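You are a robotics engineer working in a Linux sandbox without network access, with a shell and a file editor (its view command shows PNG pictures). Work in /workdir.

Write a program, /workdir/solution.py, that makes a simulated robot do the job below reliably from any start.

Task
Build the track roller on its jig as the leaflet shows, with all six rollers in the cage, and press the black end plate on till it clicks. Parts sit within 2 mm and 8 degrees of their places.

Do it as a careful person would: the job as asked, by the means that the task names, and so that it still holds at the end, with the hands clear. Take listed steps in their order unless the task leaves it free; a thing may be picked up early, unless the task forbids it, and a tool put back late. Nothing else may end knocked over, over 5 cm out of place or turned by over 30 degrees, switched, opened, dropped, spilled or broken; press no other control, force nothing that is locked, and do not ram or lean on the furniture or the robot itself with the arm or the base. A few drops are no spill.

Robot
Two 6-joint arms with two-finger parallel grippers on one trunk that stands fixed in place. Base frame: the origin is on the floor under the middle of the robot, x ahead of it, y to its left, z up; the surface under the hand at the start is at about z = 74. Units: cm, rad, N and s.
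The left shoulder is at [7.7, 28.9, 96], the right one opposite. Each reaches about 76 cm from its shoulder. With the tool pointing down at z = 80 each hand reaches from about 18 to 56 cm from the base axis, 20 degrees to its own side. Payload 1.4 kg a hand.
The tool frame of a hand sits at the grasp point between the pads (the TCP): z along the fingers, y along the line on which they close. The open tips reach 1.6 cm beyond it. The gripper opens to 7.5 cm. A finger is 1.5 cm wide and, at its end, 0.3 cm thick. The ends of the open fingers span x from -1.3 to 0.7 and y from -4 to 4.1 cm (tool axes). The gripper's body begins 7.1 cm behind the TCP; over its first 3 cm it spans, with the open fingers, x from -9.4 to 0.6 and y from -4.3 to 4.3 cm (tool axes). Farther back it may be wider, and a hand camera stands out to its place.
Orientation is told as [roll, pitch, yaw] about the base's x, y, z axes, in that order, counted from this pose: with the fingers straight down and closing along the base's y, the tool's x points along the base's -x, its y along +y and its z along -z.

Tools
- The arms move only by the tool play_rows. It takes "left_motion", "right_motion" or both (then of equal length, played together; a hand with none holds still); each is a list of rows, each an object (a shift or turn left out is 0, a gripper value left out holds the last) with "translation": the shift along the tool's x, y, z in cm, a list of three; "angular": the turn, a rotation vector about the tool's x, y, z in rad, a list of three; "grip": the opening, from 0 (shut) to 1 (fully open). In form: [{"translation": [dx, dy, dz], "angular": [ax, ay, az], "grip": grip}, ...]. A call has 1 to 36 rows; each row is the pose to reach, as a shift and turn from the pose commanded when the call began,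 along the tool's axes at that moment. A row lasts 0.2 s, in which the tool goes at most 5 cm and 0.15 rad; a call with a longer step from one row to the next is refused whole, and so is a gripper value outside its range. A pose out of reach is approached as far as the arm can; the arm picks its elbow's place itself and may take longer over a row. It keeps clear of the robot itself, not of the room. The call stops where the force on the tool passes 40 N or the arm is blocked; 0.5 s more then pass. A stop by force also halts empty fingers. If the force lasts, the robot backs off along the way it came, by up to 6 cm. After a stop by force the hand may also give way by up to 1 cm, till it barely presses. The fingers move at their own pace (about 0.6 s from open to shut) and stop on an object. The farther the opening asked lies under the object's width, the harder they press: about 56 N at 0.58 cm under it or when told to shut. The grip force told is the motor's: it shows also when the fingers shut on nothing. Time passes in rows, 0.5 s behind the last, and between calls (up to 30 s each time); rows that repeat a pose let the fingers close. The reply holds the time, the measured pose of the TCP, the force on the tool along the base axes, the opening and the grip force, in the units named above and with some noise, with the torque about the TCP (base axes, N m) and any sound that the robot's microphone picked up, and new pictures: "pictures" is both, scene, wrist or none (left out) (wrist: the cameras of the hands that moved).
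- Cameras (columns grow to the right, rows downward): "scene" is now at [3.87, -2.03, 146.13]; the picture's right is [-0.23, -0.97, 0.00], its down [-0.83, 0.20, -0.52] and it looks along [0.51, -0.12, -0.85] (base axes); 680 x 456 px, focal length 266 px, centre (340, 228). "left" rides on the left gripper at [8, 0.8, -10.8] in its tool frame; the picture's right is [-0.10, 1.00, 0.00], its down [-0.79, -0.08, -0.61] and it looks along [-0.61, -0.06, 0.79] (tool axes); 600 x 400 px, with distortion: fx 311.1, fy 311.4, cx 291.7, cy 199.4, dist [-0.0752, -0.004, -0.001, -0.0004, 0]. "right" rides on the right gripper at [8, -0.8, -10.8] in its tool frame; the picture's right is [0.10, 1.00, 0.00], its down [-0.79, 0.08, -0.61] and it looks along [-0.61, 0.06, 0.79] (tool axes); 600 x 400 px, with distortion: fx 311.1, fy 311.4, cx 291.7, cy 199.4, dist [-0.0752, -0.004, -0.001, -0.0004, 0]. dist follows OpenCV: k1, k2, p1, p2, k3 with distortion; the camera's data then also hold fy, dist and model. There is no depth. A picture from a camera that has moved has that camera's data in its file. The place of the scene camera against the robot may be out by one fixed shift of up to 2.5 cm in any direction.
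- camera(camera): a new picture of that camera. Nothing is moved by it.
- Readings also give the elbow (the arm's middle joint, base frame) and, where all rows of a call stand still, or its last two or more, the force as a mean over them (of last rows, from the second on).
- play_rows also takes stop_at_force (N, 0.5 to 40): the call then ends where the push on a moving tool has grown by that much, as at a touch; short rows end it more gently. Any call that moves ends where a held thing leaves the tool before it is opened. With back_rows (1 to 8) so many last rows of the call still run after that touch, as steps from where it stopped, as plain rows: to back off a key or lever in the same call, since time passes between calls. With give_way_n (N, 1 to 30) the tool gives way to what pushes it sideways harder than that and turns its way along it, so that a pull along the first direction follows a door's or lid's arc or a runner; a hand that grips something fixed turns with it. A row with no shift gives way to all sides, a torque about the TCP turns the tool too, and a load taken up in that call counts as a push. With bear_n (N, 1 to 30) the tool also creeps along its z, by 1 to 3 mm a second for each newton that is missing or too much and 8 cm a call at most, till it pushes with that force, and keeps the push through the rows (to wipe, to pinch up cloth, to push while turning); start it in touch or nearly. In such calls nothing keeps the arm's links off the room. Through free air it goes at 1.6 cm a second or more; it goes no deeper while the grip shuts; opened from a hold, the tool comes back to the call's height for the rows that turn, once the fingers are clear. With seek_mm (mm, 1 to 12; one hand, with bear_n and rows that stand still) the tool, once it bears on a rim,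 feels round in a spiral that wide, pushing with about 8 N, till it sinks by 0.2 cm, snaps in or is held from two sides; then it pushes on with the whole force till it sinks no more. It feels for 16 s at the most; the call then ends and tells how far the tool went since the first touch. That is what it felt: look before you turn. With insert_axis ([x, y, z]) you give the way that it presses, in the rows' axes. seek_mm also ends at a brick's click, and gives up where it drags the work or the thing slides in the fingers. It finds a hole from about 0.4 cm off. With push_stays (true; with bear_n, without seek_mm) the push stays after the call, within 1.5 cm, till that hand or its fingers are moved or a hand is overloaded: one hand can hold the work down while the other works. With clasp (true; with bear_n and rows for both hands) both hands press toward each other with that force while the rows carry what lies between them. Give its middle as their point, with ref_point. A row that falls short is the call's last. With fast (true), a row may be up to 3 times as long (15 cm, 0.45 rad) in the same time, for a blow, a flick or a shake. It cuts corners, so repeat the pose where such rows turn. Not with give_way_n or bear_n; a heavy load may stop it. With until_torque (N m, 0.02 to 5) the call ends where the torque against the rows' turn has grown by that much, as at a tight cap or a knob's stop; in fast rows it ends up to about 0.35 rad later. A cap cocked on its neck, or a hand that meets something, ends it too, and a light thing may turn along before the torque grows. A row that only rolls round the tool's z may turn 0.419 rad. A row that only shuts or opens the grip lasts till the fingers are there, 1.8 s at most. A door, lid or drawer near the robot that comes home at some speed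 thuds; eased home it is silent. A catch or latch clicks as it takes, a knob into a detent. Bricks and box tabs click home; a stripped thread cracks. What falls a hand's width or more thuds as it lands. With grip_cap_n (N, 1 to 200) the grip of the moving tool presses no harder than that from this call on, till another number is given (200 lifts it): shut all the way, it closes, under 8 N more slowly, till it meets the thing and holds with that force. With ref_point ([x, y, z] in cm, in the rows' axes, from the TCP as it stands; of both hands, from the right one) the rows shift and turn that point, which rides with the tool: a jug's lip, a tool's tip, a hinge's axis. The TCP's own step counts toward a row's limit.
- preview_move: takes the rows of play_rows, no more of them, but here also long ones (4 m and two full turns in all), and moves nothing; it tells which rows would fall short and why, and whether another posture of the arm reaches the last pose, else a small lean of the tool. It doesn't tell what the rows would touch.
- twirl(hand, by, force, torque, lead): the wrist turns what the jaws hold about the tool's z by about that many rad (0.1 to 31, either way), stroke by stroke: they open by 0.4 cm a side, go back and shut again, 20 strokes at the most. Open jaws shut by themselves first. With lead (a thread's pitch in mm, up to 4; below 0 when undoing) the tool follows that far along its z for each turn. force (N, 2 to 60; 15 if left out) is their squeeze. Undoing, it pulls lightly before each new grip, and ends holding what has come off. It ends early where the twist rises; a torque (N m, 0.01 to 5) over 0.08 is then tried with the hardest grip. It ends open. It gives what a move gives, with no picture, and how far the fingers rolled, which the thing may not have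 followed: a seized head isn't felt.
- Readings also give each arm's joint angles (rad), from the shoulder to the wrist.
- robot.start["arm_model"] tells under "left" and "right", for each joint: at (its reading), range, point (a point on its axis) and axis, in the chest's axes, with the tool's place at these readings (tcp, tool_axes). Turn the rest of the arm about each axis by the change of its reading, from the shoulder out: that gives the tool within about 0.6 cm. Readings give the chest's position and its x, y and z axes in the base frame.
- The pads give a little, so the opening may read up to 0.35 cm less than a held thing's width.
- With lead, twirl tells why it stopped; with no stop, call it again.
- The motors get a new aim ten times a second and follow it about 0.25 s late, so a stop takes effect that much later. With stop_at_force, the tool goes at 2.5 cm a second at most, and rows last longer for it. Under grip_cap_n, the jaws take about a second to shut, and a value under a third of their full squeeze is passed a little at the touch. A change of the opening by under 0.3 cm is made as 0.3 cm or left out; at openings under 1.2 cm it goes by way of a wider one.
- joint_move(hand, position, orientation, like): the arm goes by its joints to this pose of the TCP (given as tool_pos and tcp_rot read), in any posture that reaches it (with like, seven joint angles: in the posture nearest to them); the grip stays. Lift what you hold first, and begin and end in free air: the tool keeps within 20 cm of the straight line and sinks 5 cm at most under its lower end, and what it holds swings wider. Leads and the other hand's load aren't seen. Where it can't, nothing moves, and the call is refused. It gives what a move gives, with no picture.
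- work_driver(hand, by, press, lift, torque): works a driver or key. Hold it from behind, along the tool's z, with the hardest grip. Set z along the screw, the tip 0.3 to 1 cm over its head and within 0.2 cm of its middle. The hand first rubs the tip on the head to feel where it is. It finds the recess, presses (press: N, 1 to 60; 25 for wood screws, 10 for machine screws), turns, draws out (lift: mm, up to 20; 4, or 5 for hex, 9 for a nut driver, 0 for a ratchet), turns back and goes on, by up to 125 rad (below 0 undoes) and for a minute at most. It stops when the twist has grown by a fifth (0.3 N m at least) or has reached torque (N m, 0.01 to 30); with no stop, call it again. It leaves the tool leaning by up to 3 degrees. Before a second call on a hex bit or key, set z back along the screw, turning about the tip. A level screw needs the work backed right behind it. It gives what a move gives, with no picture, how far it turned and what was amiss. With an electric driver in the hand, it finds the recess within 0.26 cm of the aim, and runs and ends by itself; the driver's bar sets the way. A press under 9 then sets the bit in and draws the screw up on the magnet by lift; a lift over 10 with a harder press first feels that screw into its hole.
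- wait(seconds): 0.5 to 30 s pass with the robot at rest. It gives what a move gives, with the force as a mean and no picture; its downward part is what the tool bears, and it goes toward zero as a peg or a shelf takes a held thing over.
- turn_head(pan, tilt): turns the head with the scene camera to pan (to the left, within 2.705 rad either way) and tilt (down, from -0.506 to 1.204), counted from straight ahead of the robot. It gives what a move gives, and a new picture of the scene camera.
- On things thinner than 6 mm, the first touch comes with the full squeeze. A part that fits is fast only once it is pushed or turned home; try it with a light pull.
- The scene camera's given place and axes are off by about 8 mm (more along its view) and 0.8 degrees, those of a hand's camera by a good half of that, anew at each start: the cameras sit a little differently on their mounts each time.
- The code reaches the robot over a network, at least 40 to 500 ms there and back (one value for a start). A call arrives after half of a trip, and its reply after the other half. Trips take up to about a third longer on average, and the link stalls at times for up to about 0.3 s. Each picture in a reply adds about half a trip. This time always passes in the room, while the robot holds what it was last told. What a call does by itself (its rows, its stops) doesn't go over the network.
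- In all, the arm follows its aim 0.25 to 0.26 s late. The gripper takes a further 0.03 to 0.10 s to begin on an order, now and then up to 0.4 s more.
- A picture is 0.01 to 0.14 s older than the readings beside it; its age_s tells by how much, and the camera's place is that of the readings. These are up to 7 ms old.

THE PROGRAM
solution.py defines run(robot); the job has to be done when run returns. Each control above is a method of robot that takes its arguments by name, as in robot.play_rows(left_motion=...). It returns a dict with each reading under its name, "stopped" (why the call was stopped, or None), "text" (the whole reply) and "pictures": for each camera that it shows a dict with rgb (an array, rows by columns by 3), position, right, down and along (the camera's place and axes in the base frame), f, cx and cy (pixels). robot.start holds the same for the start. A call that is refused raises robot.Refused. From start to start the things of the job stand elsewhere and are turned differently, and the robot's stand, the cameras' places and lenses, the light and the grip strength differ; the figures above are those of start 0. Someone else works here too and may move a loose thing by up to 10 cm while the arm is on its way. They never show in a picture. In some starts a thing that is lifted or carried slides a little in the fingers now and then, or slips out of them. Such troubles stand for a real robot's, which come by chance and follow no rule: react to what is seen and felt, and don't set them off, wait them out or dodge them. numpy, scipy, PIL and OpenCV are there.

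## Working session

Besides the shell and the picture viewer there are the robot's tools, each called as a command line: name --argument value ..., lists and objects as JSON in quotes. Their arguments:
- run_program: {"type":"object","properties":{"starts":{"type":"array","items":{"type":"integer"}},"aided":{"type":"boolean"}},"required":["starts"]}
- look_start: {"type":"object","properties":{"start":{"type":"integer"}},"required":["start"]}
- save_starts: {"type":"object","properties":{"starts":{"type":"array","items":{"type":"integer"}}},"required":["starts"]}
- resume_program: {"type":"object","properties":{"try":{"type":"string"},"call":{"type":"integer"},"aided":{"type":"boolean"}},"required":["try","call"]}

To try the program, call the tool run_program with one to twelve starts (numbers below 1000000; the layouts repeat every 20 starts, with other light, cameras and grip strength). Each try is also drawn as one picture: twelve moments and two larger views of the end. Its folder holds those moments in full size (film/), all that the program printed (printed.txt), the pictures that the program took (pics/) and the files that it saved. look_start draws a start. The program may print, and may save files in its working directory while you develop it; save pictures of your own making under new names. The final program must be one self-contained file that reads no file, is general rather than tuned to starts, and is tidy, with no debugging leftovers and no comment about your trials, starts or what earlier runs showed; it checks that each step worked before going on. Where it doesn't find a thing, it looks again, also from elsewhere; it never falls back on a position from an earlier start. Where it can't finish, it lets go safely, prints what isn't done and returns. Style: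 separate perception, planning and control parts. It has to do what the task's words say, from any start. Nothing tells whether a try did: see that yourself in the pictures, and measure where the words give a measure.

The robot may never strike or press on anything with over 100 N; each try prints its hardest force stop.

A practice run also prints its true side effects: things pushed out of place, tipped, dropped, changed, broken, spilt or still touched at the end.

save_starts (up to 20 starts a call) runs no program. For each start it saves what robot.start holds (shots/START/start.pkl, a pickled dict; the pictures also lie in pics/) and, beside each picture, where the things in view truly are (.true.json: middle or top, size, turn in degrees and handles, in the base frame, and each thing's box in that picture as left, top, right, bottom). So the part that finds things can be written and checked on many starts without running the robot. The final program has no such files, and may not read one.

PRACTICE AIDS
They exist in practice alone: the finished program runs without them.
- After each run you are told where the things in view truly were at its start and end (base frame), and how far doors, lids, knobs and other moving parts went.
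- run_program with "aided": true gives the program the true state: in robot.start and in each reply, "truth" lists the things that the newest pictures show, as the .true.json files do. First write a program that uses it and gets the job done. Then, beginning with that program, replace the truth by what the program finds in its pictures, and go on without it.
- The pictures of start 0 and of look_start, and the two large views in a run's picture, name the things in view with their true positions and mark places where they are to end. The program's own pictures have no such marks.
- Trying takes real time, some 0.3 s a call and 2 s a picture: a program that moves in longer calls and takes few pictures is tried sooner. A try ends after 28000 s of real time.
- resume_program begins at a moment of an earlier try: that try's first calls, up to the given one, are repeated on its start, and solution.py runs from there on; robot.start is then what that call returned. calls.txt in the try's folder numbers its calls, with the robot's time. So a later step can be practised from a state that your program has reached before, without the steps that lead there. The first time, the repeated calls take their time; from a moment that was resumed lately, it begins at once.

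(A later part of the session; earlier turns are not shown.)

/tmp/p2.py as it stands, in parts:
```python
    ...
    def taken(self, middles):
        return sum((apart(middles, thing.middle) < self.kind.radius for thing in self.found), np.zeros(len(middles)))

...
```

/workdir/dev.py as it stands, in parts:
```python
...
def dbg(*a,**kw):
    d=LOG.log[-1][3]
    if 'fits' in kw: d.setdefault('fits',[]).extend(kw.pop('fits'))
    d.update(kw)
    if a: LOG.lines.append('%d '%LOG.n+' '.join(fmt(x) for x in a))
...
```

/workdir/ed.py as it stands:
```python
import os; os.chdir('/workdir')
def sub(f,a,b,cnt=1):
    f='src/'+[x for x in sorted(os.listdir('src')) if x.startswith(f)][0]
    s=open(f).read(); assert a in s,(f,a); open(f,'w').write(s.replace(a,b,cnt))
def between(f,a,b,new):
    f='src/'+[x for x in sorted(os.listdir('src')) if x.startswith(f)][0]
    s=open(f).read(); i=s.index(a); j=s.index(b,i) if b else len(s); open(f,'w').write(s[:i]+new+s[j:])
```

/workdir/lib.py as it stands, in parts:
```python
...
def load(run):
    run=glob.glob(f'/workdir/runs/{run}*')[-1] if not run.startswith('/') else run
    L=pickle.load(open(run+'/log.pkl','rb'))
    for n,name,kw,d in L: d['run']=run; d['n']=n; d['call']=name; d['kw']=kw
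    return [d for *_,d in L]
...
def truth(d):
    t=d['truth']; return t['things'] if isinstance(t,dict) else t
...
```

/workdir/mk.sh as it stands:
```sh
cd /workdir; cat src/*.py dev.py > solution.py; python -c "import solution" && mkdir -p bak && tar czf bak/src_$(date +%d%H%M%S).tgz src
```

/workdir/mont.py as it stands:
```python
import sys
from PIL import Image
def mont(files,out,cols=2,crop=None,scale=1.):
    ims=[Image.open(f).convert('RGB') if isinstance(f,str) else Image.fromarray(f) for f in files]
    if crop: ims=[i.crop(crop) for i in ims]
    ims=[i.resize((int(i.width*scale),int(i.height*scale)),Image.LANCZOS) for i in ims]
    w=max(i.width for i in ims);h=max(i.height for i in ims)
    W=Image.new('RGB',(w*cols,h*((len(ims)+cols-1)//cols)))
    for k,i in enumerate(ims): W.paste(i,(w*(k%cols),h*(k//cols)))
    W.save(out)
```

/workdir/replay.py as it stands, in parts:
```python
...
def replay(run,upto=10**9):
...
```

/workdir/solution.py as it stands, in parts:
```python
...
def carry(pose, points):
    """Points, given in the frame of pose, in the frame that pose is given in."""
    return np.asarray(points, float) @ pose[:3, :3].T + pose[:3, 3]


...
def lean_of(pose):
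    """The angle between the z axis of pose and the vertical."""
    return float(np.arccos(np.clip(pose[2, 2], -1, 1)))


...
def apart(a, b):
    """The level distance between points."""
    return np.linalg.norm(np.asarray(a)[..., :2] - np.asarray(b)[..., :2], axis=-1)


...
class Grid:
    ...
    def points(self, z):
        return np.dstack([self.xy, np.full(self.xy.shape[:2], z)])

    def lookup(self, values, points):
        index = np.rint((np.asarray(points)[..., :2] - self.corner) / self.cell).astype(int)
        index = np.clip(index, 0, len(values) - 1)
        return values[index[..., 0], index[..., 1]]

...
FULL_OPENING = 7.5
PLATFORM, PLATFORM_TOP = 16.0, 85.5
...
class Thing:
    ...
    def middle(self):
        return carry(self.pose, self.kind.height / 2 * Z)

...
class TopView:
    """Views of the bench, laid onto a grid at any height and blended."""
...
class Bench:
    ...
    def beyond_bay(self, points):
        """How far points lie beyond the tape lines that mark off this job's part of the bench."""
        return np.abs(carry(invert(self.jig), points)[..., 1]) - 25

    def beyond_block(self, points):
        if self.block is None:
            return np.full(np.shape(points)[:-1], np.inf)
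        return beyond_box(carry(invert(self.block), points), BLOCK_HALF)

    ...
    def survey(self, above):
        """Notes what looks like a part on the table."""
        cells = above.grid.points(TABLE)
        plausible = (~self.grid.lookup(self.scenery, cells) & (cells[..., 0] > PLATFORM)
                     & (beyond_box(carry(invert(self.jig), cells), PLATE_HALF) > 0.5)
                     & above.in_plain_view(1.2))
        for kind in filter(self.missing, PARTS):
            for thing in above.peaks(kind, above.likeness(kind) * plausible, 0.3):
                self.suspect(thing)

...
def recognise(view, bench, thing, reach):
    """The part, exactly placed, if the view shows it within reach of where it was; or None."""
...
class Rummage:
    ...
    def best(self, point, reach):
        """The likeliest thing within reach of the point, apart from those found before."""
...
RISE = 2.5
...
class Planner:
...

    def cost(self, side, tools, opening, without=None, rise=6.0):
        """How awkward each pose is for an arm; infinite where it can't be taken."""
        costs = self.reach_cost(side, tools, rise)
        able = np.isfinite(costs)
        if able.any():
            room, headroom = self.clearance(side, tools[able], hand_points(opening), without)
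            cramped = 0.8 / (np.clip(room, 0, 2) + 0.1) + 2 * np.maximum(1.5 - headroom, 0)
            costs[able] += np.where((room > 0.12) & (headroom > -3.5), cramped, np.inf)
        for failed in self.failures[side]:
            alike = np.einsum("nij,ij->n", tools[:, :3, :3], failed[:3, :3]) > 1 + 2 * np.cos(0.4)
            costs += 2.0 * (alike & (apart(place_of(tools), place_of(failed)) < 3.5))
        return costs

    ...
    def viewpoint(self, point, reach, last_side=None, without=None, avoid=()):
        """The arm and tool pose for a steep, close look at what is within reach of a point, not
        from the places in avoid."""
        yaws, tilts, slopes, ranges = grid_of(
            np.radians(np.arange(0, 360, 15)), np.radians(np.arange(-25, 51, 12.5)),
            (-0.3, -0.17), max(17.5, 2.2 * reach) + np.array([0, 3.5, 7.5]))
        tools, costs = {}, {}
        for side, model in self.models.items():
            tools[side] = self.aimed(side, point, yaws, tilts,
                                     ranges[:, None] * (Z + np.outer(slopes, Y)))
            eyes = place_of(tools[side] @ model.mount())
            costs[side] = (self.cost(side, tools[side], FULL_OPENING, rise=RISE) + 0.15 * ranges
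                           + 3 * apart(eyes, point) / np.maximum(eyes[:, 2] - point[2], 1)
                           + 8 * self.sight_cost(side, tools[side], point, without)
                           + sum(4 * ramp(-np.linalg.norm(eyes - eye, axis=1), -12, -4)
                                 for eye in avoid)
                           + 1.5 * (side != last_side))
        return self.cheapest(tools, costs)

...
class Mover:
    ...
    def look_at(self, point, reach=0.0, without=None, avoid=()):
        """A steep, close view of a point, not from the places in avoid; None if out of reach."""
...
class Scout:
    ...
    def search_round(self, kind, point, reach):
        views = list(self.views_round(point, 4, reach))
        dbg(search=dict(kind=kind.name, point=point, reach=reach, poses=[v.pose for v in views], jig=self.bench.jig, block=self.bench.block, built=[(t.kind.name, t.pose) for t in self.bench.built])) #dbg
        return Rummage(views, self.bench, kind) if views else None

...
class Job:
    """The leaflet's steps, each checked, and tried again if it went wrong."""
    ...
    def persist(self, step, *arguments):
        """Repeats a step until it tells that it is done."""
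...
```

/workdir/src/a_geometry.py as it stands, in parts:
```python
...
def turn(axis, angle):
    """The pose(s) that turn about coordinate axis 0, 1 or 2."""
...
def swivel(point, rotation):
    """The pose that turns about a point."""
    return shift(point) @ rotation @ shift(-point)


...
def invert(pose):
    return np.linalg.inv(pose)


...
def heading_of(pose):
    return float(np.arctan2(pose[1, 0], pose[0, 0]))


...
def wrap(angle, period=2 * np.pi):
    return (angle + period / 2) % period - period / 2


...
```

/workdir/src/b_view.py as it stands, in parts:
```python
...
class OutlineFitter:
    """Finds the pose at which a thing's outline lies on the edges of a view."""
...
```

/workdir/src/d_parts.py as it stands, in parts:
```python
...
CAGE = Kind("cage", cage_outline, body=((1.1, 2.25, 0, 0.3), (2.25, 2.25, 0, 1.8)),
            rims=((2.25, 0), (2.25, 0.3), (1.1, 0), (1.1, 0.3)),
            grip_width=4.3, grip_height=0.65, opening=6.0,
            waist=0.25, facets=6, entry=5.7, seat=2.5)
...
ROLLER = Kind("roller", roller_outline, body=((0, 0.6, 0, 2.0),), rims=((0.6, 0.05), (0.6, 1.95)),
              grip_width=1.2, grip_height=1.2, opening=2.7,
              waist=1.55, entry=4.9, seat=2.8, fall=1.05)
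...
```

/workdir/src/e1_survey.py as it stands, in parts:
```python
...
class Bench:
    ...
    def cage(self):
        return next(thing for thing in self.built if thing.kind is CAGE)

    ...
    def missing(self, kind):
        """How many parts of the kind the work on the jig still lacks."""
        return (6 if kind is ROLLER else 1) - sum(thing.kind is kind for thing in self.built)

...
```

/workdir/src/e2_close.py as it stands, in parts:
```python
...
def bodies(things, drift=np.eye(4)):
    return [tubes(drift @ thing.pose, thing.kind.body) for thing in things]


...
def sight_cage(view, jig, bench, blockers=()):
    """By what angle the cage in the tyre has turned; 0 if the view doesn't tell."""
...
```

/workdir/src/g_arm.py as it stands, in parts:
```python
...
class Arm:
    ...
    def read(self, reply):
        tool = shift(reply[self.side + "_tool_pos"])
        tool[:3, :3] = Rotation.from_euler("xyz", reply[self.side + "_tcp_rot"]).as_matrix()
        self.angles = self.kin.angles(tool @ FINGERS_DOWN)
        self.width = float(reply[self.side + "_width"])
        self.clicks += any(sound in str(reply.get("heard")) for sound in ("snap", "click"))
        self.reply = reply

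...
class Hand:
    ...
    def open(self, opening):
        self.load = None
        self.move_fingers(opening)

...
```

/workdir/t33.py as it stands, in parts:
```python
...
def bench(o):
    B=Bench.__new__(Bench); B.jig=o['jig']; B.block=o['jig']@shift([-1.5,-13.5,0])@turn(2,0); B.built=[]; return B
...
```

View /workdir/a.png

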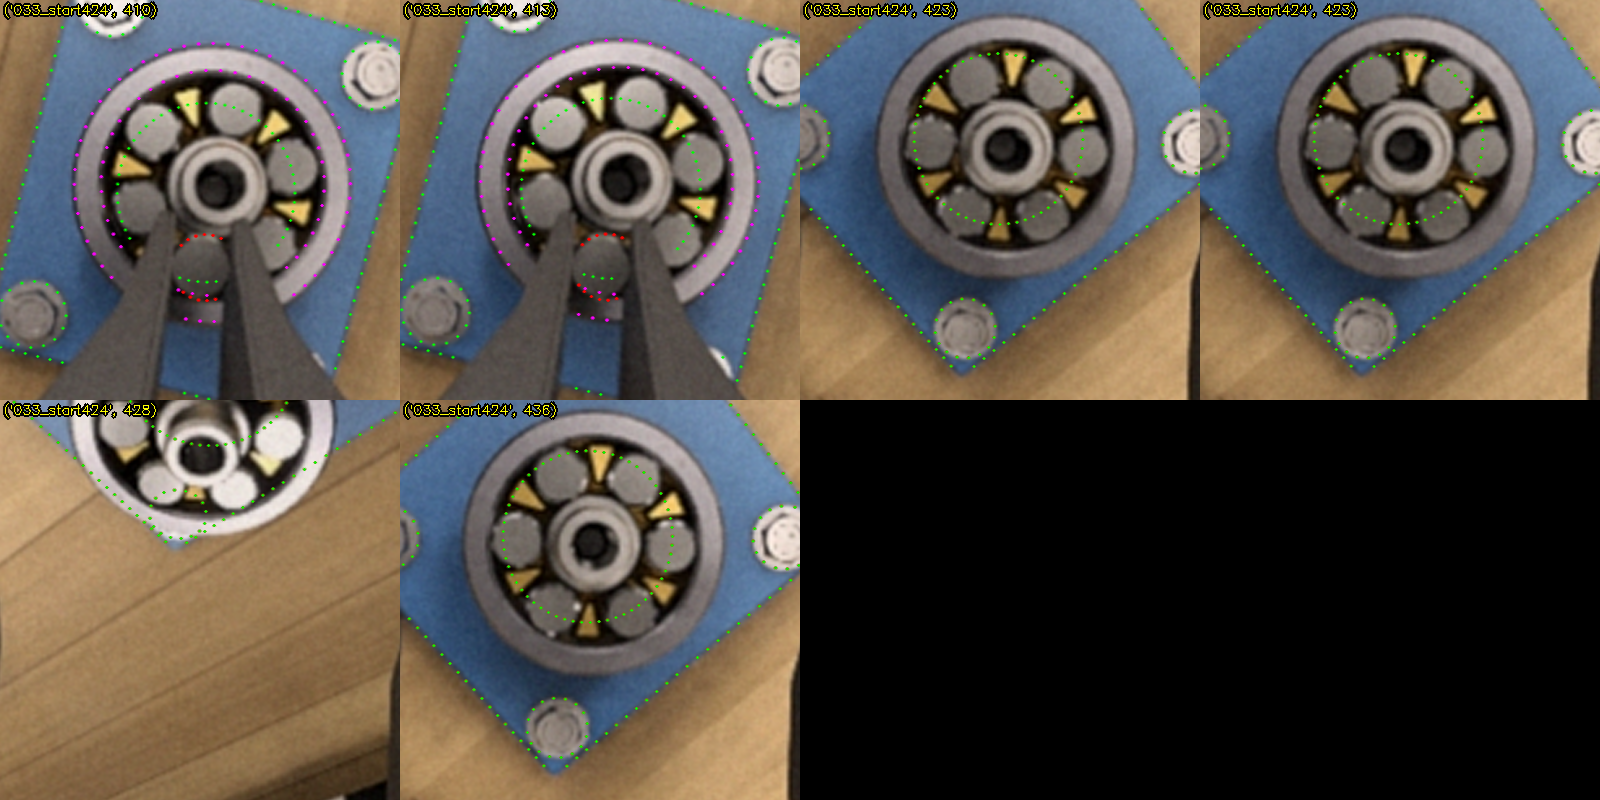

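```bash
cd /workdir; awk '($1>=845 && $1<=860) || ($1>=1370 && $1<=1400) || $1>=1520' runs/033_start424/dbg.txt | cut -c1-150; python - <<'E'
from lib import *
L=load('033_start424')
for d in L:
    if d['n'] in range(1378,1388) or d['n']>=1526:
        print(d['n'],d.get('left_tool_pos'),d.get('left_tcp_rot'),d.get('left_contact_force'),d.get('left_elbow'),bool(d['pictures']), d['text'][:0])
prev={}
for d in L:
    for t in truth(d) if d.get('truth') else []:
        if 'leaflet' in t['name'] or t['name']=='white steel type':
            c=tuple(np.round(t['centre'],1))
            if prev.get(t['name'])!=c: print(d['n'],t['name'],c,t['yaw'])
            prev[t['name']]=c
E
```

```text
847 recognise roller [36.0 -34.4 74.0] 1.00 [[0.71 [0.0 -1.2 0.0]]]
847 locate roller 0.41 1.00 [3.5 0.5 -0.0]
851 jig 0.66 0.71 [-0.5 -4.5 -2.4 0.3 0.2 0.1]
851 recognise roller [40.0 -35.8 74.0] 1.00 [[0.99 [1.6 0.9 0.0]]]
851 locate roller 0.57 1.00 [3.0 -0.4 0.0]
855 recognise roller [41.8 -40.0 74.0] 1.00 [[0.89 [-0.8 -0.9 0.0]]]
855 TAKE fallen roller [41.2 -41.4 74.0] right 6.80 [357.1 22.0] [143.3 22.0]
859 MISHAP the fallen roller is no longer there
1371 recognise roller [78.0 -33.2 74.0] 0.34 []
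1377 recognise roller [37.2 38.4 74.0] 0.45 []
1381 recognise roller [55.2 62.6 74.0] 0.45 []
1384 STOPPED stopped in row 5 (left hand): the force on the tool passed its limit at 40 N (the readings are from after the stop); the commanded pose i
1384 MISHAP the left arm was stopped: stopped in row 5 (left hand): the force on the tool passed its limit at 40 N (the readings are from after the st
1386 MISHAP the left arm was stopped: out of reach
1393 recognise roller [43.4 72.8 74.0] 1.00 []
1397 recognise roller [43.2 79.2 74.0] 0.90 [[0.97 [-0.8 -1.1 0.0]]]
1397 locate roller 0.50 1.00 [3.3 3.2 0.0]
1397 MISHAP the roller is out of reach
1520 recognise roller [42.0 63.5 74.0] 0.69 [[0.53 [1.2 1.6 0.0]]]
1520 locate roller 0.30 1.00 [3.3 -6.2 0.0]
1524 recognise roller [42.2 68.3 74.0] 0.69 [[0.57 [1.0 -1.7 0.0]] [0.50 [0.8 1.6 0.0]]]
1524 locate roller 0.37 1.00 [1.9 8.0 -0.0]
1529 recognise roller [42.0 65.5 74.0] 0.67 []
1530 STOPPED stopped in row 16 (left hand): the arm was blocked (hand on something outside); the commanded pose is now the measured one
1530 MISHAP the left arm was stopped: stopped in row 16 (left hand): the arm was blocked (hand on something outside); the commanded pose is now the me
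1378 [49.5, 59.85, 90.15] [0.017, -0.452, 0.475] [-0.7, -0.1, -0.3] [23.28, 41.9, 114.3] False 
1379 [49.53, 59.84, 90.14] [0.017, -0.452, 0.476] [0.2, -0.5, 0.9] [23.28, 41.9, 114.3] False 
1380 [50.17, 59.31, 87.65] [0.018, -0.455, 0.452] [0.6, -0.3, 0.5] [23.69, 41.79, 114.0] False 
1381 [50.16, 59.31, 87.63] [0.018, -0.455, 0.452] [0.5, 0.1, 1.4] [23.69, 41.79, 114.0] True 
1382 [43.49, 64.92, 86.8] [-0.093, 0.319, -1.423] [-5.8, -13.2, 9.8] [25.09, 42.21, 112.4] False 
1383 [43.49, 64.93, 86.8] [-0.096, 0.321, -1.428] [-6.3, -13.1, 9.8] [25.09, 42.21, 112.4] False 
1384 [44.85, 66.9, 85.03] [-0.089, 0.438, -1.426] [3.6, 6.1, -4.7] [26.39, 42.71, 110.6] False 
1385 [44.09, 65.48, 88.26] [-0.15, 0.384, -1.468] [-0.8, 0.9, -0.7] [26.0, 42.29, 111.31] False 
1386 [19.14, 49.06, 105.18] [0.038, -0.092, 0.796] [0.6, 0.8, 1.4] [6.59, 30.78, 122.4] False 
1387 [20.14, 50.43, 106.85] [0.042, -0.164, 0.81] [-1.4, -1.1, -1.3] [6.89, 31.19, 122.4] False 
1526 [42.82, 62.85, 87.07] [-0.007, 0.473, -1.061] [-5.1, 0.6, 1.5] [26.7, 41.1, 111.31] False 
1527 [42.84, 62.85, 87.08] [-0.009, 0.473, -1.065] [-4.8, 0.8, 2.3] [26.7, 41.1, 111.31] False 
1528 [44.93, 61.07, 83.5] [0.0, 0.388, -1.122] [-0.5, 0.1, 0.8] [27.49, 40.69, 110.6] False 
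1529 [44.94, 61.07, 83.49] [0.0, 0.388, -1.122] [0.2, 0.6, 1.0] [27.49, 40.69, 110.6] True 
1530 [44.6, 60.6, 84.06] [0.082, 0.129, -0.785] [0.2, 1.2, -3.1] [26.41, 42.12, 110.91] False 
1531 [44.65, 60.43, 85.3] [0.077, 0.128, -0.784] [1.0, 0.2, -2.1] [26.41, 42.0, 111.0] False 
1532 [19.01, 47.21, 102.33] [0.025, -0.162, 0.956] [1.3, 0.9, 1.3] [4.29, 27.89, 122.01] False 
0 white steel type (np.float64(39.7), np.float64(-39.7), np.float64(77.0)) -180.0
5 leaflet (np.float64(67.3), np.float64(-3.8), np.float64(87.3)) -102.0
480 leaflet (np.float64(62.7), np.float64(-53.0), np.float64(87.3)) -90.0
503 leaflet (np.float64(67.3), np.float64(-3.8), np.float64(87.3)) -102.0
508 leaflet (np.float64(62.7), np.float64(-53.0), np.float64(87.3)) -90.0
512 leaflet (np.float64(67.3), np.float64(-3.8), np.float64(87.3)) -102.0
533 leaflet (np.float64(62.7), np.float64(-53.0), np.float64(87.3)) -90.0
534 leaflet (np.float64(67.3), np.float64(-3.8), np.float64(87.3)) -102.0
534 leaflet (np.float64(62.7), np.float64(-53.0), np.float64(87.3)) -90.0
535 leaflet (np.float64(67.3), np.float64(-3.8), np.float64(87.3)) -102.0
535 leaflet (np.float64(62.7), np.float64(-53.0), np.float64(87.3)) -90.0
536 leaflet (np.float64(67.3), np.float64(-3.8), np.float64(87.3)) -102.0
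536 leaflet (np.float64(62.7), np.float64(-53.0), np.float64(87.3)) -90.0
537 leaflet (np.float64(67.3), np.float64(-3.8), np.float64(87.3)) -102.0
573 leaflet (np.float64(62.7), np.float64(-53.0), np.float64(87.3)) -90.0
574 leaflet (np.float64(67.3), np.float64(-3.8), np.float64(87.3)) -102.0
574 leaflet (np.float64(62.7), np.float64(-53.0), np.float64(87.3)) -90.0
575 leaflet (np.float64(67.3), np.float64(-3.8), np.float64(87.3)) -102.0
575 leaflet (np.float64(62.7), np.float64(-53.0), np.float64(87.3)) -90.0
576 leaflet (np.float64(67.3), np.float64(-3.8), np.float64(87.3)) -102.0
576 leaflet (np.float64(62.7), np.float64(-53.0), np.float64(87.3)) -90.0
577 leaflet (np.float64(67.3), np.float64(-3.8), np.float64(87.3)) -102.0
577 leaflet (np.float64(62.7), np.float64(-53.0), np.float64(87.3)) -90.0
578 leaflet (np.float64(67.3), np.float64(-3.8), np.float64(87.3)) -102.0
578 leaflet (np.float64(62.7), np.float64(-53.0), np.float64(87.3)) -90.0
579 leaflet (np.float64(67.3), np.float64(-3.8), np.float64(87.3)) -102.0
624 leaflet (np.float64(62.7), np.float64(-53.0), np.float64(87.3)) -90.0
628 leaflet (np.float64(67.3), np.float64(-3.8), np.float64(87.3)) -102.0
639 leaflet (np.float64(65.1), np.float64(-53.0), np.float64(87.3)) -96.0
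639 leaflet (np.float64(68.3), np.float64(-3.1), np.float64(87.3)) -99.0
640 leaflet (np.float64(65.6), np.float64(-53.0), np.float64(87.3)) -97.0
640 leaflet (np.float64(68.6), np.float64(-2.9), np.float64(87.3)) -99.0
641 leaflet (np.float64(65.7), np.float64(-53.0), np.float64(87.3)) -97.0
641 leaflet (np.float64(68.7), np.float64(-2.8), np.float64(87.3)) -98.0
642 leaflet (np.float64(66.5), np.float64(-53.2), np.float64(87.3)) -99.0
642 leaflet (np.float64(68.8), np.float64(-2.3), np.float64(87.3)) -98.0
643 leaflet (np.float64(66.5), np.float64(-53.2), np.float64(87.3)) -99.0
643 leaflet (np.float64(68.8), np.float64(-2.3), np.float64(87.3)) -98.0
658 leaflet (np.float64(66.5), np.float64(-53.2), np.float64(87.3)) -99.0
662 leaflet (np.float64(68.8), np.float64(-2.2), np.float64(87.3)) -98.0
724 leaflet (np.float64(66.5), np.float64(-53.2), np.float64(87.3)) -99.0
742 leaflet (np.float64(68.8), np.float64(-2.2), np.float64(87.3)) -98.0
857 white steel type (np.float64(39.7), np.float64(-39.9), np.float64(77.0)) 180.0
860 white steel type (np.float64(39.7), np.float64(-40.0), np.float64(77.1)) 180.0
979 leaflet (np.float64(66.5), np.float64(-53.2), np.float64(87.3)) -99.0
1018 leaflet (np.float64(68.8), np.float64(-2.2), np.float64(87.3)) -98.0
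1367 leaflet (np.float64(66.5), np.float64(-53.2), np.float64(87.3)) -99.0
1367 leaflet (np.float64(68.8), np.float64(-2.2), np.float64(87.3)) -98.0
1368 leaflet (np.float64(67.2), np.float64(-53.3), np.float64(87.3)) -101.0
1368 leaflet (np.float64(68.8), np.float64(-2.2), np.float64(87.3)) -98.0
1369 leaflet (np.float64(67.2), np.float64(-53.3), np.float64(87.3)) -101.0
1369 leaflet (np.float64(68.8), np.float64(-2.2), np.float64(87.3)) -98.0
1370 leaflet (np.float64(68.0), np.float64(-53.4), np.float64(87.3)) -102.0
1370 leaflet (np.float64(68.8), np.float64(-2.2), np.float64(87.3)) -98.0
1371 leaflet (np.float64(68.0), np.float64(-53.4), np.float64(87.3)) -102.0
1371 leaflet (np.float64(68.8), np.float64(-2.2), np.float64(87.3)) -98.0
1512 leaflet (np.float64(68.0), np.float64(-53.4), np.float64(87.3)) -102.0
```

```bash
cd /workdir; awk '($1>=620 && $1<=660)' runs/033_start424/dbg.txt | cut -c1-120; grep recognise runs/033_start424/dbg.txt | awk '$1>466{print $4,$5}' | tr -d '[' | awk '{printf "(%d,%d) ", $1-34.6,$2+6.7}'; python - <<'E'
from lib import *
L=load('033_start424')
for d in L:
    if d['n'] in range(634,645):
        print(d['n'],d.get('right_tool_pos'),d.get('right_tcp_rot'),d.get('right_contact_force'),bool(d['pictures']))
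E
cat lib.py
```

```text
624 recognise roller [40.0 -36.6 74.0] 0.70 [[1.00 [0.5 0.5 0.0]]]
624 locate roller 0.53 1.00 [4.5 -0.6 -0.0]
631 recognise roller [61.8 18.6 74.0] 0.33 []
636 jig 0.91 0.32 [-0.0 -0.4 -1.3 -0.1 -0.3 -0.2]
636 recognise roller [29.6 -10.7 74.0] 0.32 [[0.75 [1.3 -0.3 0.0]]]
643 recognise roller [71.2 -31.4 74.0] 0.32 []
647 recognise roller [42.8 -37.8 74.0] 0.63 []
651 recognise roller [53.2 -31.6 74.0] 0.31 []
656 recognise roller [43.4 38.4 74.0] 0.62 []
(12,-3) (0,-30) (1,-34) (1,-28) (7,-29) (5,-34) (0,-33) (13,27) (2,-30) (20,-15) (12,-9) (5,-4) (21,-3) (8,34) (5,-29) (27,25) (-5,-3) (36,-24) (8,-31) (18,-24) (8,45) (8,-35) (23,4) (14,-4) (-5,4) (9,-4) (0,-29) (3,-34) (9,-29) (9,-34) (25,-24) (0,-33) (2,-30) (7,-32) (7,-27) (1,-27) (5,-29) (7,-33) (6,-34) (-2,5) (1,-32) (8,33) (5,-33) (6,-36) (0,-30) (7,-33) (2,-32) (-1,43) (-1,46) (8,43) (-1,49) (8,57) (2,4) (-1,36) (9,54) (14,27) (21,32) (-1,41) (11,46) (-1,39) (5,-38) (-4,-17) (-1,52) (8,63) (-1,54) (3,-35) (3,-29) (28,26) (20,54) (11,-8) (9,36) (43,-26) (2,45) (20,69) (8,79) (8,85) (8,85) (8,83) (8,83) (8,83) (28,-23) (7,70) (7,75) (7,72) 634 [19.19, -48.13, 102.68] [-0.005, -0.178, -0.95] [1.6, 0.3, 0.9] False
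635 [19.18, -48.12, 102.67] [-0.005, -0.176, -0.95] [1.0, -0.4, 1.4] False
636 [19.18, -48.12, 102.66] [-0.005, -0.176, -0.95] [0.8, -0.8, 0.1] True
637 [19.16, -48.1, 102.62] [-0.003, -0.176, -0.95] [1.2, -0.4, 0.2] False
638 [19.15, -48.1, 102.61] [-0.003, -0.176, -0.95] [0.2, -0.8, 0.2] False
639 [66.1, -29.12, 92.27] [0.099, -0.815, -0.358] [-2.5, 0.7, 8.6] False
640 [66.26, -28.9, 91.18] [0.115, -0.815, -0.372] [-2.4, -1.4, 6.2] False
641 [66.15, -28.88, 90.42] [0.112, -0.801, -0.368] [-2.7, -1.2, 5.1] False
642 [63.98, -29.4, 84.28] [0.014, -0.701, -0.253] [-2.9, 0.5, 7.1] False
643 [63.92, -29.4, 83.91] [0.012, -0.696, -0.251] [-2.6, 0.8, 6.2] True
644 [41.22, -33.09, 81.58] [0.014, 0.393, 1.325] [0.4, -0.1, 1.1] False
import glob,pickle,json,sys,time
from PIL import Image
from mont import mont
for f in sorted(glob.glob('/workdir/src/*.py')): exec(compile(open(f).read(),f,'exec'))
np.set_printoptions(precision=3,suppress=True,linewidth=170)
def load(run):
    run=glob.glob(f'/workdir/runs/{run}*')[-1] if not run.startswith('/') else run
    L=pickle.load(open(run+'/log.pkl','rb'))
    for n,name,kw,d in L: d['run']=run; d['n']=n; d['call']=name; d['kw']=kw
    return [d for *_,d in L]
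def pic(d,cam=None):
    cam=cam or list(d['pictures'])[0]; p=dict(d['pictures'][cam]); p['rgb']=cv2.imdecode(p['rgb'],1) if 'rgb' in p else np.array(Image.open(sorted(glob.glob(d['run']+'/pics/*scene.png'))[-1]).convert('RGB')); return p
def grey(a,lo,hi): return np.repeat((255*ramp(a,lo,hi)).astype(np.uint8)[...,None],3,2)
def draw(rgb,uvs,box=None,sc=3,cols=((255,0,0),(0,255,0),(255,0,255),(0,255,255),(255,255,0)),gain=1,rad=16):
    x0,y0,x1,y1=[int(v) for v in (box if box is not None else (0,0,rgb.shape[1],rgb.shape[0]))]
    M=np.array([[sc,0,-sc*x0],[0,sc,-sc*y0]],float)
    im=cv2.warpAffine((255*(rgb/255.)**(1/gain)).astype(np.uint8),M,(int((x1-x0)*sc),int((y1-y0)*sc)),flags=cv2.INTER_CUBIC)
    for k,uv in enumerate(uvs):
        for u in np.reshape(uv,(-1,2)):
            if np.all(np.abs(u)<5000): cv2.circle(im,(int(round((u[0]-x0)*sc*16)),int(round((u[1]-y0)*sc*16))),rad,cols[k%len(cols)],-1,cv2.LINE_AA,4)
    return im
def label(im,t):
    im=np.ascontiguousarray(im); cv2.putText(im,str(t),(3,14),0,0.45,(0,0,0),3); cv2.putText(im,str(t),(3,14),0,0.45,(255,255,0),1); return im
RUNS=sorted(glob.glob('/workdir/runs/01[12]_*'))
def readq(K,d,side):
    T=shift(d[side+'_tool_pos']); T[:3,:3]=Rotation.from_euler('xyz',d[side+'_tcp_rot']).as_matrix(); return K.angles(T@FINGERS_DOWN)
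def truth(d):
    t=d['truth']; return t['things'] if isinstance(t,dict) else t
def hovers():
    CAL=pickle.load(open('/workdir/cal.pkl','rb'))
    for run in RUNS:
        L=load(run); b=[t for d in L if 'truth' in d for t in truth(d) if t['name']=='roller block'][0]
        J=upright(np.r_[b['centre'][:2],74],np.radians(b['yaw']+90))@shift([1.5,13.5,0])
        if run.endswith('103'): J=upright([33.8,-1.5,74])
        to=CAL[run]['jig']@invert(J)
        for d in L:
            if isinstance(d['tag'],tuple) and d['pictures']:
                side=list(d['pictures'])[0]; K=Kinematics(L[0],side); A=ArmModel(K,CAL[run][side][0]); A.errors=CAL[run][side][1]; q=readq(K,d,side); p=pic(d)
                ts=[t for t in truth(d) if t['name']==d['tag'][1] and apart(t['centre'],d['tag'][2])<0.5]
                if not ts: continue
                t=ts[0]; foot=carry(to,np.r_[t['centre'][:2],74.8 if t['foot_top_z'][0]>74.5 else 74])
                yield dict(run=run[-3:],side=side,p=p,view=View(p,A.camera(q)),tool=A.tool(q),name=t['name']+(' lying' if t['tilt']>45 else ''),foot=foot,yaw=np.radians(t['yaw'])+heading_of(to),jig=CAL[run]['jig'],n=d['n'])
def dbg(*a,**k): pass
KINDS={k.name:k for k in PARTS+(FALLEN_ROLLER,)}
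def state(name='st305.pkl',run='030*305'):
    s=pickle.load(open('/workdir/'+name,'rb')); B=Bench.__new__(Bench); B.__dict__.update(s['b']); B.grid=Grid((44,0),48,0.2); B.lost=None; B.refuted=[]
    B.loose=[Thing(KINDS[k],*r) for k,*r in s['loose']]; B.built=[Thing(KINDS[k],p,sure=True) for k,p in s['built']]
    st=pickle.load(open('/workdir/shots/0/start.pkl','rb')); M={}
    for side,(mt,e,o) in s['models'].items():
        M[side]=ArmModel(Kinematics(st,side),mt); M[side].errors=e; M[side].origin=o
    return B,Planner(B,M)
```

```bash
cd /workdir; python - <<'E'
from ed import *
between('e2','def sight_cage','def sight_work','''def sight_cage(view, jig, bench, blockers=()):
    """By what angle the cage in the tyre has turned; 0 if the view doesn't tell."""
    drift, fits = jig @ invert(bench.jig), []
    around = [thing for thing in bench.built if thing.kind is not CAGE]
    for angle in np.radians(np.arange(-24, 31, 6)):
        turned = drift @ swivel(bench.axis, turn(2, angle))
        fitter = OutlineFitter(view, prong_tips_outline, (), bodies(around, turned) + list(blockers))
        fits.append(fitter.fit(turned @ bench.cage.pose, [0.05, 0.05, 0.01, 0.002, 0.002, 0.1],
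                               windows=(3, 2, 2)))
    fit = max(fits, key=lambda fit: fit.support * min(fit.seen, 0.7))
    angle = wrap(heading_of(invert(drift @ bench.cage.pose) @ fit.pose), np.pi / 3)
    dbg('turned', fit.support, fit.seen, 57.3 * angle) #dbg
    return angle if fit.support > 0.62 and fit.seen > 0.6 else 0.0


''')
E
grep -h turned runs/03[23]*/dbg.txt | awk '{print $3,$4,$5}' > /tmp/t.txt; python - <<'E'
import numpy as np
a=np.loadtxt('/tmp/t.txt'); print(len(a)); 
print(np.percentile(a[:,0],[1,5,25,50]),np.percentile(a[:,1],[1,5,25,50]))
ok=(a[:,0]>0.62)&(a[:,1]>0.6); print(ok.mean(), np.percentile(np.abs(a[ok,2]),[50,90,99,100]))
m=(a[:,0]>0.62)&(a[:,1]<=0.6); print(m.mean(), np.percentile(np.abs(a[m,2]),[50,75,90,99,100]))
E
cat replay.py | head -60
```

```text
698
[0.     0.3485 0.85   0.92  ] [0.   0.25 0.85 0.96]
0.839541547277937 [0.13   0.475  2.8335 9.71  ]
0.0830945558739255 [ 0.2    15.0775 17.364  20.6324 22.73  ]
# replay(run, upto) -> namespace of that run's solution.py, with its Job at call upto
import glob,pickle,cv2,sys,types,os,numpy as np
class End(BaseException): pass
def replay(run,upto=10**9):
    run=glob.glob(f'/workdir/runs/{run}*')[-1]; L=[d for *_,d in pickle.load(open(run+'/log.pkl','rb'))]
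    def full(d):
        d=dict(d); d['pictures']={c:dict(p,rgb=cv2.imdecode(p['rgb'],1)) for c,p in d['pictures'].items()}; return d
    class R:
        start=full(L[0]); n=0; Refused=Exception
        def __getattr__(s,name):
            def f(**k):
                s.n+=1
                if s.n>upto or s.n>=len(L): raise End()
                return full(L[s.n])
            return f
    m=types.ModuleType('sol'); sys.modules['sol']=m; exec(compile(open(run+'/solution.py').read(),'sol','exec'),m.__dict__)
    m.dbg=lambda *a,**k:None; init=m.Job.__init__
    def keep(s,r): m.job=s; init(s,r)
    m.Job.__init__=keep
    try: m.job_run(R())
    except End: pass
    return m
def adopt(m,ns):
    """rebuild bench and planner of replayed module m with the classes of namespace ns"""
    K={k.name:k for k in ns['PARTS']+(ns['FALLEN_ROLLER'],)}; T=lambda t:ns['Thing'](K[t.kind.name],t.pose,t.score,t.sure)
    B=ns['Bench'].__new__(ns['Bench']); B.__dict__.update(m.job.bench.__dict__); B.loose=[T(t) for t in B.loose]; B.built=[T(t) for t in B.built]; B.refuted=[(T(t),e) for t,e in B.refuted]
    M={}
    for s,h in m.job.mover.hands.items():
        M[s]=ns['ArmModel'].__new__(ns['ArmModel']); M[s].__dict__.update(h.model.__dict__); q=np.array([x[0] for x in M[s].sights]); M[s].origin=(M[s].tool(q)-M[s].kin.tool(q))[:,:3,3].mean(0)
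    return B,ns['Planner'](B,M)
```

```bash
cd /workdir; cat > t61.py <<'E'
import sys,re,types,glob,numpy as np
import replay as RP
run,upto=sys.argv[1],int(sys.argv[2])
new=open('src/e2_close.py').read(); new=new[new.index('def sight_cage'):new.index('def sight_work')].replace('def sight_cage','def sight_cage2').replace("dbg('turned'","OUT.append((fit.support,fit.seen)) or dbg('turned'")
real_compile=compile
def comp(src,*a):
    src+='\nOUT=[]\n'+new+'''
_old=sight_cage
def sight_cage(*a):
    o=_old(*a); n=sight_cage2(*a); s=OUT[-1]
    if abs(o-n)>0.012 or (o==0)!=(n==0): print('old %.1f new %.1f'%(57.3*o,57.3*n),np.round(s,2),6-a[2].missing(ROLLER))
    return o
'''
    return real_compile(src,*a)
RP.compile=comp
m=RP.replay(run,upto); print(run,len(m.OUT))
E
for r in "033_start424 466" "032_start403 999" "033_start414 999" "032_start410 999"; do python t61.py $r > /tmp/o_${r%% *}.txt 2>&1 & done; wait; tail -n 30 /tmp/o_03*.txt
```

```text
==> /tmp/o_032_start403.txt <==
The track roller is built.
032_start403 24

==> /tmp/o_032_start410.txt <==
The track roller is built.
032_start410 25

==> /tmp/o_033_start414.txt <==
The track roller is built.
033_start414 35

==> /tmp/o_033_start424.txt <==
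old 0.0 new 15.4 [0.91 0.96] 5
old 0.0 new 15.3 [0.94 0.73] 5
old 0.0 new 15.5 [0.68 0.79] 5
old 0.0 new 15.4 [0.91 0.96] 5
old 0.0 new 15.5 [0.93 0.9 ] 5
old 0.0 new 15.3 [0.81 0.77] 5
old 0.0 new 15.3 [0.83 0.67] 5
old 0.0 new 15.3 [0.88 1.  ] 5
old 0.0 new 15.8 [0.88 0.69] 5
old 0.0 new 15.0 [0.75 0.75] 5
old 0.0 new 15.5 [0.71 0.73] 5
033_start424 38
```

```bash
cd /workdir; python - <<'E'
from ed import *
sub('e1','''    def beyond_block(self, points):''','''    def in_range(self, points):
        """Where a part is looked for: between the robot and the leaflet, in or near the bay."""
        ahead = carry(invert(self.jig), points)[..., 0]
        return (points[..., 0] > PLATFORM) & (ahead < 24) & (self.beyond_bay(points) < 10)

    def beyond_block(self, points):''')
sub('e1','''~self.grid.lookup(self.scenery, cells) & (cells[..., 0] > PLATFORM)''','''~self.grid.lookup(self.scenery, cells) & self.in_range(cells)''')
sub('f','''    def cost(self, side, tools, opening, without=None, rise=6.0):
        """How awkward each pose is for an arm; infinite where it can't be taken."""''','''    def cost(self, side, tools, opening, without=None, rise=6.0, dip=3.5):
        """How awkward each pose is for an arm; infinite where it can't be taken. dip: how far
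        the hand may go below the height that unknown things could have."""''')
sub('f','(headroom > -3.5)','(headroom > -dip)')
sub('f','self.cost(side, tools[side], FULL_OPENING, rise=RISE) + 0.15 * ranges','self.cost(side, tools[side], FULL_OPENING, None, RISE, 0) + 0.15 * ranges')
E
cat > dev_ghost.py <<'E'

def build(self):
    self.persist(self.calibrate)
    bench,scout=self.bench,self.scout
    T0=[t for t in (LOG.start['truth']['things'] if isinstance(LOG.start['truth'],dict) else LOG.start['truth']) if t['name']=='bearing roller']
    def real(p):
        for *_,d in LOG.log[::-1]:
            if d.get('truth'):
                T=d['truth']['things'] if isinstance(d['truth'],dict) else d['truth']
                if T:
                    t=min(T,key=lambda t:apart(t['centre'],p)); return t['name'],round(float(apart(t['centre'],p)),1)
    for pt in carry(bench.jig,[(2,-27,5),(0,27,5)]):
        v=self.mover.look_at(pt)
        if v: bench.survey(TopView([v],pt,18))
    sus=sorted([t for t in bench.loose if t.part is ROLLER],key=lambda t:-t.score)
    out=[t for t in sus if bench.beyond_bay(t.foot)>0][:7]+[t for t in sorted(sus,key=lambda t:-bench.beyond_bay(t.foot)) if bench.beyond_bay(t.foot)<=0 and t.score>0.6][:3]
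    for t in out:
        v=self.mover.look_at(t.foot+2*Z,without=t)
        if v is None: print('noview',t.foot); continue
        f=recognise(v,bench,t,2.0); what=real((f or t).foot)
        g=(f or t).as_part; s=scout.search_round(ROLLER,g.middle,1.2); b=s.best(g.middle,1.2)
        print('%.1f'%bench.beyond_bay(t.foot),'%.2f'%t.score,f and f.kind.name,what,'pin %.2f'%b.score,'%.1f %.0f'%(b.middle[2]-74,57*lean_of(b.pose)))
Job.build=build
E
sh mk.sh; cat src/*.py dev.py dev_ghost.py > solution.py
```

```text
(no output)
```

run_program --starts '[424,446,439,435]' --aided true

```text
start 424: the program ran to its end; ended at 829 s after 288 calls; force stops 0; side effects: none; picture: runs/034_start424/film.png
truly, at the start (base frame, cm): flanged inner race middle [44.1, -28.2, 75.8], turned -156.0 degrees; brass cage middle [42.4, 4.7, 74.9], turned 153.0 degrees; steel tyre middle [33.3, 3.5, 75.2], turned 74.0 degrees; bearing roller middle [51.2, -17.0, 75.0], turned 131.0 degrees; bearing roller middle [32.1, -27.2, 75.0], turned -135.0 degrees; bearing roller middle [50.4, -0.2, 75.0], turned 174.0 degrees; bearing roller middle [46.1, -20.5, 75.0], turned 173.0 degrees; bearing roller middle [24.6, 0.1, 75.0], turned -124.0 degrees; black end plate middle [45.3, -13.0, 74.4], turned -12.0 degrees; green steel type middle [34.9, -35.3, 77.0], turned -90.0 degrees; purple steel type middle [39.7, -35.3, 77.0], turned -90.0 degrees; red steel type middle [34.9, -39.7, 77.0], turned 0.0 degrees; white steel type middle [39.7, -39.7, 77.0], turned -180.0 degrees; type block middle [37.3, -37.5, 75.1], turned -90.0 degrees; roller block middle [32.3, -20.0, 74.6], turned -90.0 degrees; blue hose plug middle [32.9, 26.4, 74.7], turned -180.0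 degrees
truly, at the end (base frame, cm): flanged inner race middle [44.1, -28.2, 75.8], turned -156.0 degrees; brass cage middle [42.4, 4.7, 74.9], turned 153.0 degrees; steel tyre middle [33.3, 3.5, 75.2], turned 74.0 degrees; bearing roller middle [51.2, -17.0, 75.0], turned 131.0 degrees; bearing roller middle [32.1, -27.2, 75.0], turned -135.0 degrees; bearing roller middle [50.4, -0.2, 75.0], turned 174.0 degrees; bearing roller middle [46.1, -20.5, 75.0], turned 173.0 degrees; bearing roller middle [24.6, 0.1, 75.0], turned -124.0 degrees; black end plate middle [45.3, -13.0, 74.4], turned -12.0 degrees; red hose plug middle [28.4, 41.9, 74.7], turned -180.0 degrees; red steel type middle [34.9, -39.7, 77.0], turned 0.0 degrees; green steel type middle [34.9, -35.3, 77.0], turned -90.0 degrees; white steel type middle [39.7, -39.7, 77.0], turned -180.0 degrees; green hose plug middle [23.9, 28.9, 74.7], turned -180.0 degrees; type block middle [37.3, -37.5, 75.1], turned -90.0 degrees; yellow hose plug middle [37.4, 39.9, 74.7], turned -180.0 degrees
4.4 1.00 None ('green steel type', 1.1) pin 0.05 1.5 28
4.2 0.99 None ('purple steel type', 1.6) pin 0.06 1.6 22
9.2 0.99 None ('white steel type', 1.9) pin 0.01 1.4 25
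9.6 0.95 None ('red steel type', 1.8) pin 0.02 1.5 16
5.7 0.93 None ('type block', 0.3) pin -0.02 1.2 37
9.9 0.71 None ('white steel type', 3.0) pin 0.04 1.2 74
8.7 0.66 None ('blue hose plug', 10.6) pin 0.07 1.2 77
-4.3 1.00 roller ('bearing roller', 0.9) pin 0.28 1.0 2
-11.0 0.98 roller ('bearing roller', 0.9) pin 0.26 0.9 3
-12.3 0.66 None ('steel tyre', 2.8) pin -0.03 1.2 6
The track roller is built.

start 446: the program ran to its end; ended at 851 s after 285 calls; force stops 0; side effects: none; picture: runs/034_start446/film.png
truly, at the start (base frame, cm): flanged inner race middle [34.2, 4.6, 75.8], turned -137.0 degrees; brass cage middle [19.9, 2.6, 74.9], turned 46.0 degrees; steel tyre middle [41.7, -15.4, 75.2], turned -160.0 degrees; bearing roller middle [40.6, -25.0, 75.0], turned -15.0 degrees; bearing roller middle [23.6, -37.0, 75.0], turned -79.0 degrees; bearing roller middle [41.4, 2.9, 75.0], turned -12.0 degrees; bearing roller middle [48.6, 1.1, 75.0], turned -42.0 degrees; bearing roller middle [21.7, -21.5, 75.0], turned 40.0 degrees; bearing roller middle [41.5, -34.2, 75.0], turned -81.0 degrees; black end plate middle [47.3, -23.7, 74.4], turned 98.0 degrees; red hose plug middle [28.4, 36.9, 74.7], turned -180.0 degrees; yellow hose plug middle [37.4, 34.9, 74.7], turned -180.0 degrees; green steel type middle [34.9, -40.3, 77.0], turned -90.0 degrees; red steel type middle [34.9, -44.7, 77.0], turned 0.0 degrees; purple steel type middle [39.7, -40.3, 77.0], turned -90.0 degrees; white steel type middle [39.7, -44.7, 77.0], turned -180.0 degrees
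truly, at the end (base frame, cm): flanged inner race middle [34.2, 4.6, 75.8], turned -137.0 degrees; brass cage middle [19.9, 2.6, 74.9], turned 46.0 degrees; steel tyre middle [41.7, -15.4, 75.2], turned -160.0 degrees; bearing roller middle [40.6, -25.0, 75.0], turned -15.0 degrees; bearing roller middle [23.6, -37.0, 75.0], turned -79.0 degrees; bearing roller middle [41.4, 2.9, 75.0], turned -12.0 degrees; bearing roller middle [48.6, 1.1, 75.0], turned -42.0 degrees; bearing roller middle [21.7, -21.5, 75.0], turned 40.0 degrees; bearing roller middle [41.5, -34.2, 75.0], turned -81.0 degrees; black end plate middle [47.3, -23.7, 74.4], turned 98.0 degrees; red steel type middle [34.9, -44.7, 77.0], turned 0.0 degrees; green steel type middle [34.9, -40.3, 77.0], turned -90.0 degrees; red hose plug middle [28.4, 36.9, 74.7], turned -180.0 degrees; white steel type middle [39.7, -44.7, 77.0], turned -180.0 degrees; type block middle [37.3, -42.5, 75.1], turned -90.0 degrees; purple steel type middle [39.7, -40.3, 77.0], turned -90.0 degrees
0.6 1.00 roller ('bearing roller', 1.9) pin 0.21 1.3 3
4.6 1.00 None ('green steel type', 1.3) pin 0.10 1.1 81
4.6 1.00 None ('purple steel type', 1.1) pin 0.04 1.4 73
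5.8 0.89 None ('green steel type', 1.3) pin 0.02 1.5 35
9.0 0.83 None ('white steel type', 1.1) pin 0.13 1.5 8
8.6 0.62 None ('blue hose plug', 10.3) pin 0.05 1.2 70
5.8 0.61 None ('purple steel type', 1.3) pin 0.03 1.5 52
-2.2 0.91 roller ('bearing roller', 2.0) pin 0.21 0.9 8
-10.4 0.95 roller ('bearing roller', 2.1) pin 0.32 1.0 5
-11.6 0.99 roller ('bearing roller', 2.2) pin 0.31 0.9 4
The track roller is built.

start 439: the program ran to its end; ended at 902 s after 283 calls; force stops 0; side effects: none; picture: runs/034_start439/film.png
truly, at the start (base frame, cm): flanged inner race middle [45.8, 3.8, 75.8], turned 175.0 degrees; brass cage middle [38.8, 26.2, 74.9], turned 38.0 degrees; steel tyre middle [47.0, 15.5, 75.2], turned -109.0 degrees; bearing roller middle [34.8, -24.8, 75.0], turned -79.0 degrees; bearing roller middle [30.4, -22.8, 75.0], turned 147.0 degrees; bearing roller middle [36.6, 1.2, 75.8], turned 172.0 degrees; bearing roller middle [42.1, 9.2, 75.0], turned -37.0 degrees; bearing roller middle [27.7, 3.6, 75.0], turned 37.0 degrees; bearing roller middle [23.7, -0.7, 75.0], turned -164.0 degrees; black end plate middle [44.2, -8.7, 74.4], turned -18.0 degrees; roller block middle [32.3, -15.0, 74.6], turned -90.0 degrees; blue hose plug middle [32.9, 31.4, 74.7], turned -180.0 degrees; green steel type middle [34.9, -30.3, 77.0], turned -90.0 degrees; green hose plug middle [23.9, 33.9, 74.7], turned -180.0 degrees; purple steel type middle [39.7, -30.3, 77.0], turned -90.0 degrees; red steel type middle [34.9, -34.7, 77.0], turned 0.0 degrees
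truly, at the end (base frame, cm): flanged inner race middle [45.8, 3.8, 75.8], turned 175.0 degrees; brass cage middle [38.8, 26.2, 74.9], turned 38.0 degrees; steel tyre middle [47.0, 15.5, 75.2], turned -109.0 degrees; bearing roller middle [34.8, -24.8, 75.0], turned -79.0 degrees; bearing roller middle [30.4, -22.8, 75.0], turned 147.0 degrees; bearing roller middle [36.6, 1.2, 75.8], turned 172.0 degrees; bearing roller middle [42.1, 9.2, 75.0], turned -37.0 degrees; bearing roller middle [27.7, 3.6, 75.0], turned 37.0 degrees; bearing roller middle [23.7, -0.7, 75.0], turned -164.0 degrees; black end plate middle [44.2, -8.7, 74.4], turned -18.0 degrees; red hose plug middle [28.4, 46.9, 74.7], turned -180.0 degrees; red steel type middle [34.9, -34.7, 77.0], turned 0.0 degrees; green hose plug middle [23.9, 33.9, 74.7], turned -180.0 degrees; blue steel type middle [34.9, -61.3, 77.0], turned 0.0 degrees; green steel type middle [34.9, -30.3, 77.0], turned -90.0 degrees; yellow hose plug middle [37.4, 44.9, 74.7], turned -180.0 degrees
9.4 1.00 None ('red steel type', 3.3) pin 0.01 1.5 24
4.2 1.00 None ('green steel type', 2.7) pin 0.05 1.3 64
9.4 1.00 None ('white steel type', 3.0) pin 0.07 1.4 3
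4.4 1.00 None ('type block', 1.5) pin 0.08 1.5 17
5.4 0.97 None ('red steel type', 1.1) pin 0.01 1.0 83
9.1 0.83 None ('white steel type', 2.5) pin 0.03 1.2 76
9.8 0.78 None ('red steel type', 3.3) pin 0.04 1.3 18
-1.6 0.98 roller ('bearing roller', 2.2) pin 0.31 1.1 2
-3.6 0.94 roller ('bearing roller', 2.3) pin 0.29 1.1 1
-5.5 0.71 None ('steel tyre', 1.7) pin -0.03 1.2 60
The track roller is built.

start 435: the program ran to its end; ended at 936 s after 291 calls; force stops 0; side effects: none; picture: runs/034_start435/film.png
truly, at the start (base frame, cm): flanged inner race middle [31.8, 4.1, 75.8], turned -149.0 degrees; brass cage middle [30.9, 35.7, 74.9], turned 47.0 degrees; steel tyre middle [46.5, 24.4, 75.2], turned 59.0 degrees; bearing roller middle [56.3, -3.5, 75.0], turned -5.0 degrees; bearing roller middle [32.6, -11.4, 75.0], turned -136.0 degrees; bearing roller middle [38.0, 1.7, 75.0], turned 34.0 degrees; bearing roller middle [51.6, 17.5, 75.0], turned 53.0 degrees; bearing roller middle [34.4, 11.1, 75.0], turned 114.0 degrees; bearing roller middle [55.2, 2.8, 75.0], turned -111.0 degrees; black end plate middle [54.4, 10.6, 74.4], turned -43.0 degrees; blue steel type middle [44.9, -51.3, 77.0], turned 0.0 degrees; orange steel type middle [44.9, -55.7, 77.0], turned -90.0 degrees; yellow steel type middle [49.7, -51.3, 77.0], turned -90.0 degrees; type block middle [47.3, -53.5, 75.1], turned -90.0 degrees; red steel type middle [44.9, -24.7, 77.0], turned 0.0 degrees; blue hose plug middle [42.9, 41.4, 74.7], turned -180.0 degrees
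truly, at the end (base frame, cm): flanged inner race middle [31.8, 4.1, 75.8], turned -149.0 degrees; brass cage middle [30.9, 35.7, 74.9], turned 47.0 degrees; steel tyre middle [46.5, 24.4, 75.2], turned 59.0 degrees; bearing roller middle [32.6, -11.4, 75.0], turned -136.0 degrees; bearing roller middle [51.6, 17.5, 75.0], turned 53.0 degrees; bearing roller middle [34.4, 11.1, 75.0], turned 114.0 degrees; black end plate middle [54.4, 10.6, 74.4], turned -43.0 degrees; green hose plug middle [33.9, 43.9, 74.7], turned -180.0 degrees; red hose plug middle [38.4, 56.9, 74.7], turned -180.0 degrees; blue hose plug middle [42.9, 41.4, 74.7], turned -180.0 degrees; blue steel type middle [44.9, -51.3, 77.0], turned 0.0 degrees; orange steel type middle [44.9, -55.7, 77.0], turned -90.0 degrees; yellow hose plug middle [47.4, 54.9, 74.7], turned -180.0 degrees; type block middle [47.3, -53.5, 75.1], turned -90.0 degrees; yellow steel type middle [49.7, -51.3, 77.0], turned -90.0 degrees; red steel type middle [44.9, -24.7, 77.0], turned 0.0 degrees
4.4 1.00 None ('green steel type', 0.6) pin 0.01 1.6 15
4.4 1.00 None ('purple steel type', 1.2) pin 0.05 1.5 10
9.6 0.99 None ('red steel type', 1.2) pin 0.03 1.4 4
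9.1 0.75 None ('white steel type', 2.0) pin 0.05 0.8 77
5.1 0.72 None ('type block', 1.4) pin -0.04 1.0 32
9.3 0.63 None ('blue hose plug', 11.0) pin 0.05 1.4 5
9.7 0.58 None ('white steel type', 2.0) pin -0.04 1.2 68
-4.8 0.97 roller ('bearing roller', 0.7) pin 0.22 1.0 4
-6.4 0.70 None ('steel tyre', 3.2) pin -0.10 0.7 88
-7.4 0.72 None ('steel tyre', 2.4) pin -0.11 1.4 54
The track roller is built.
```

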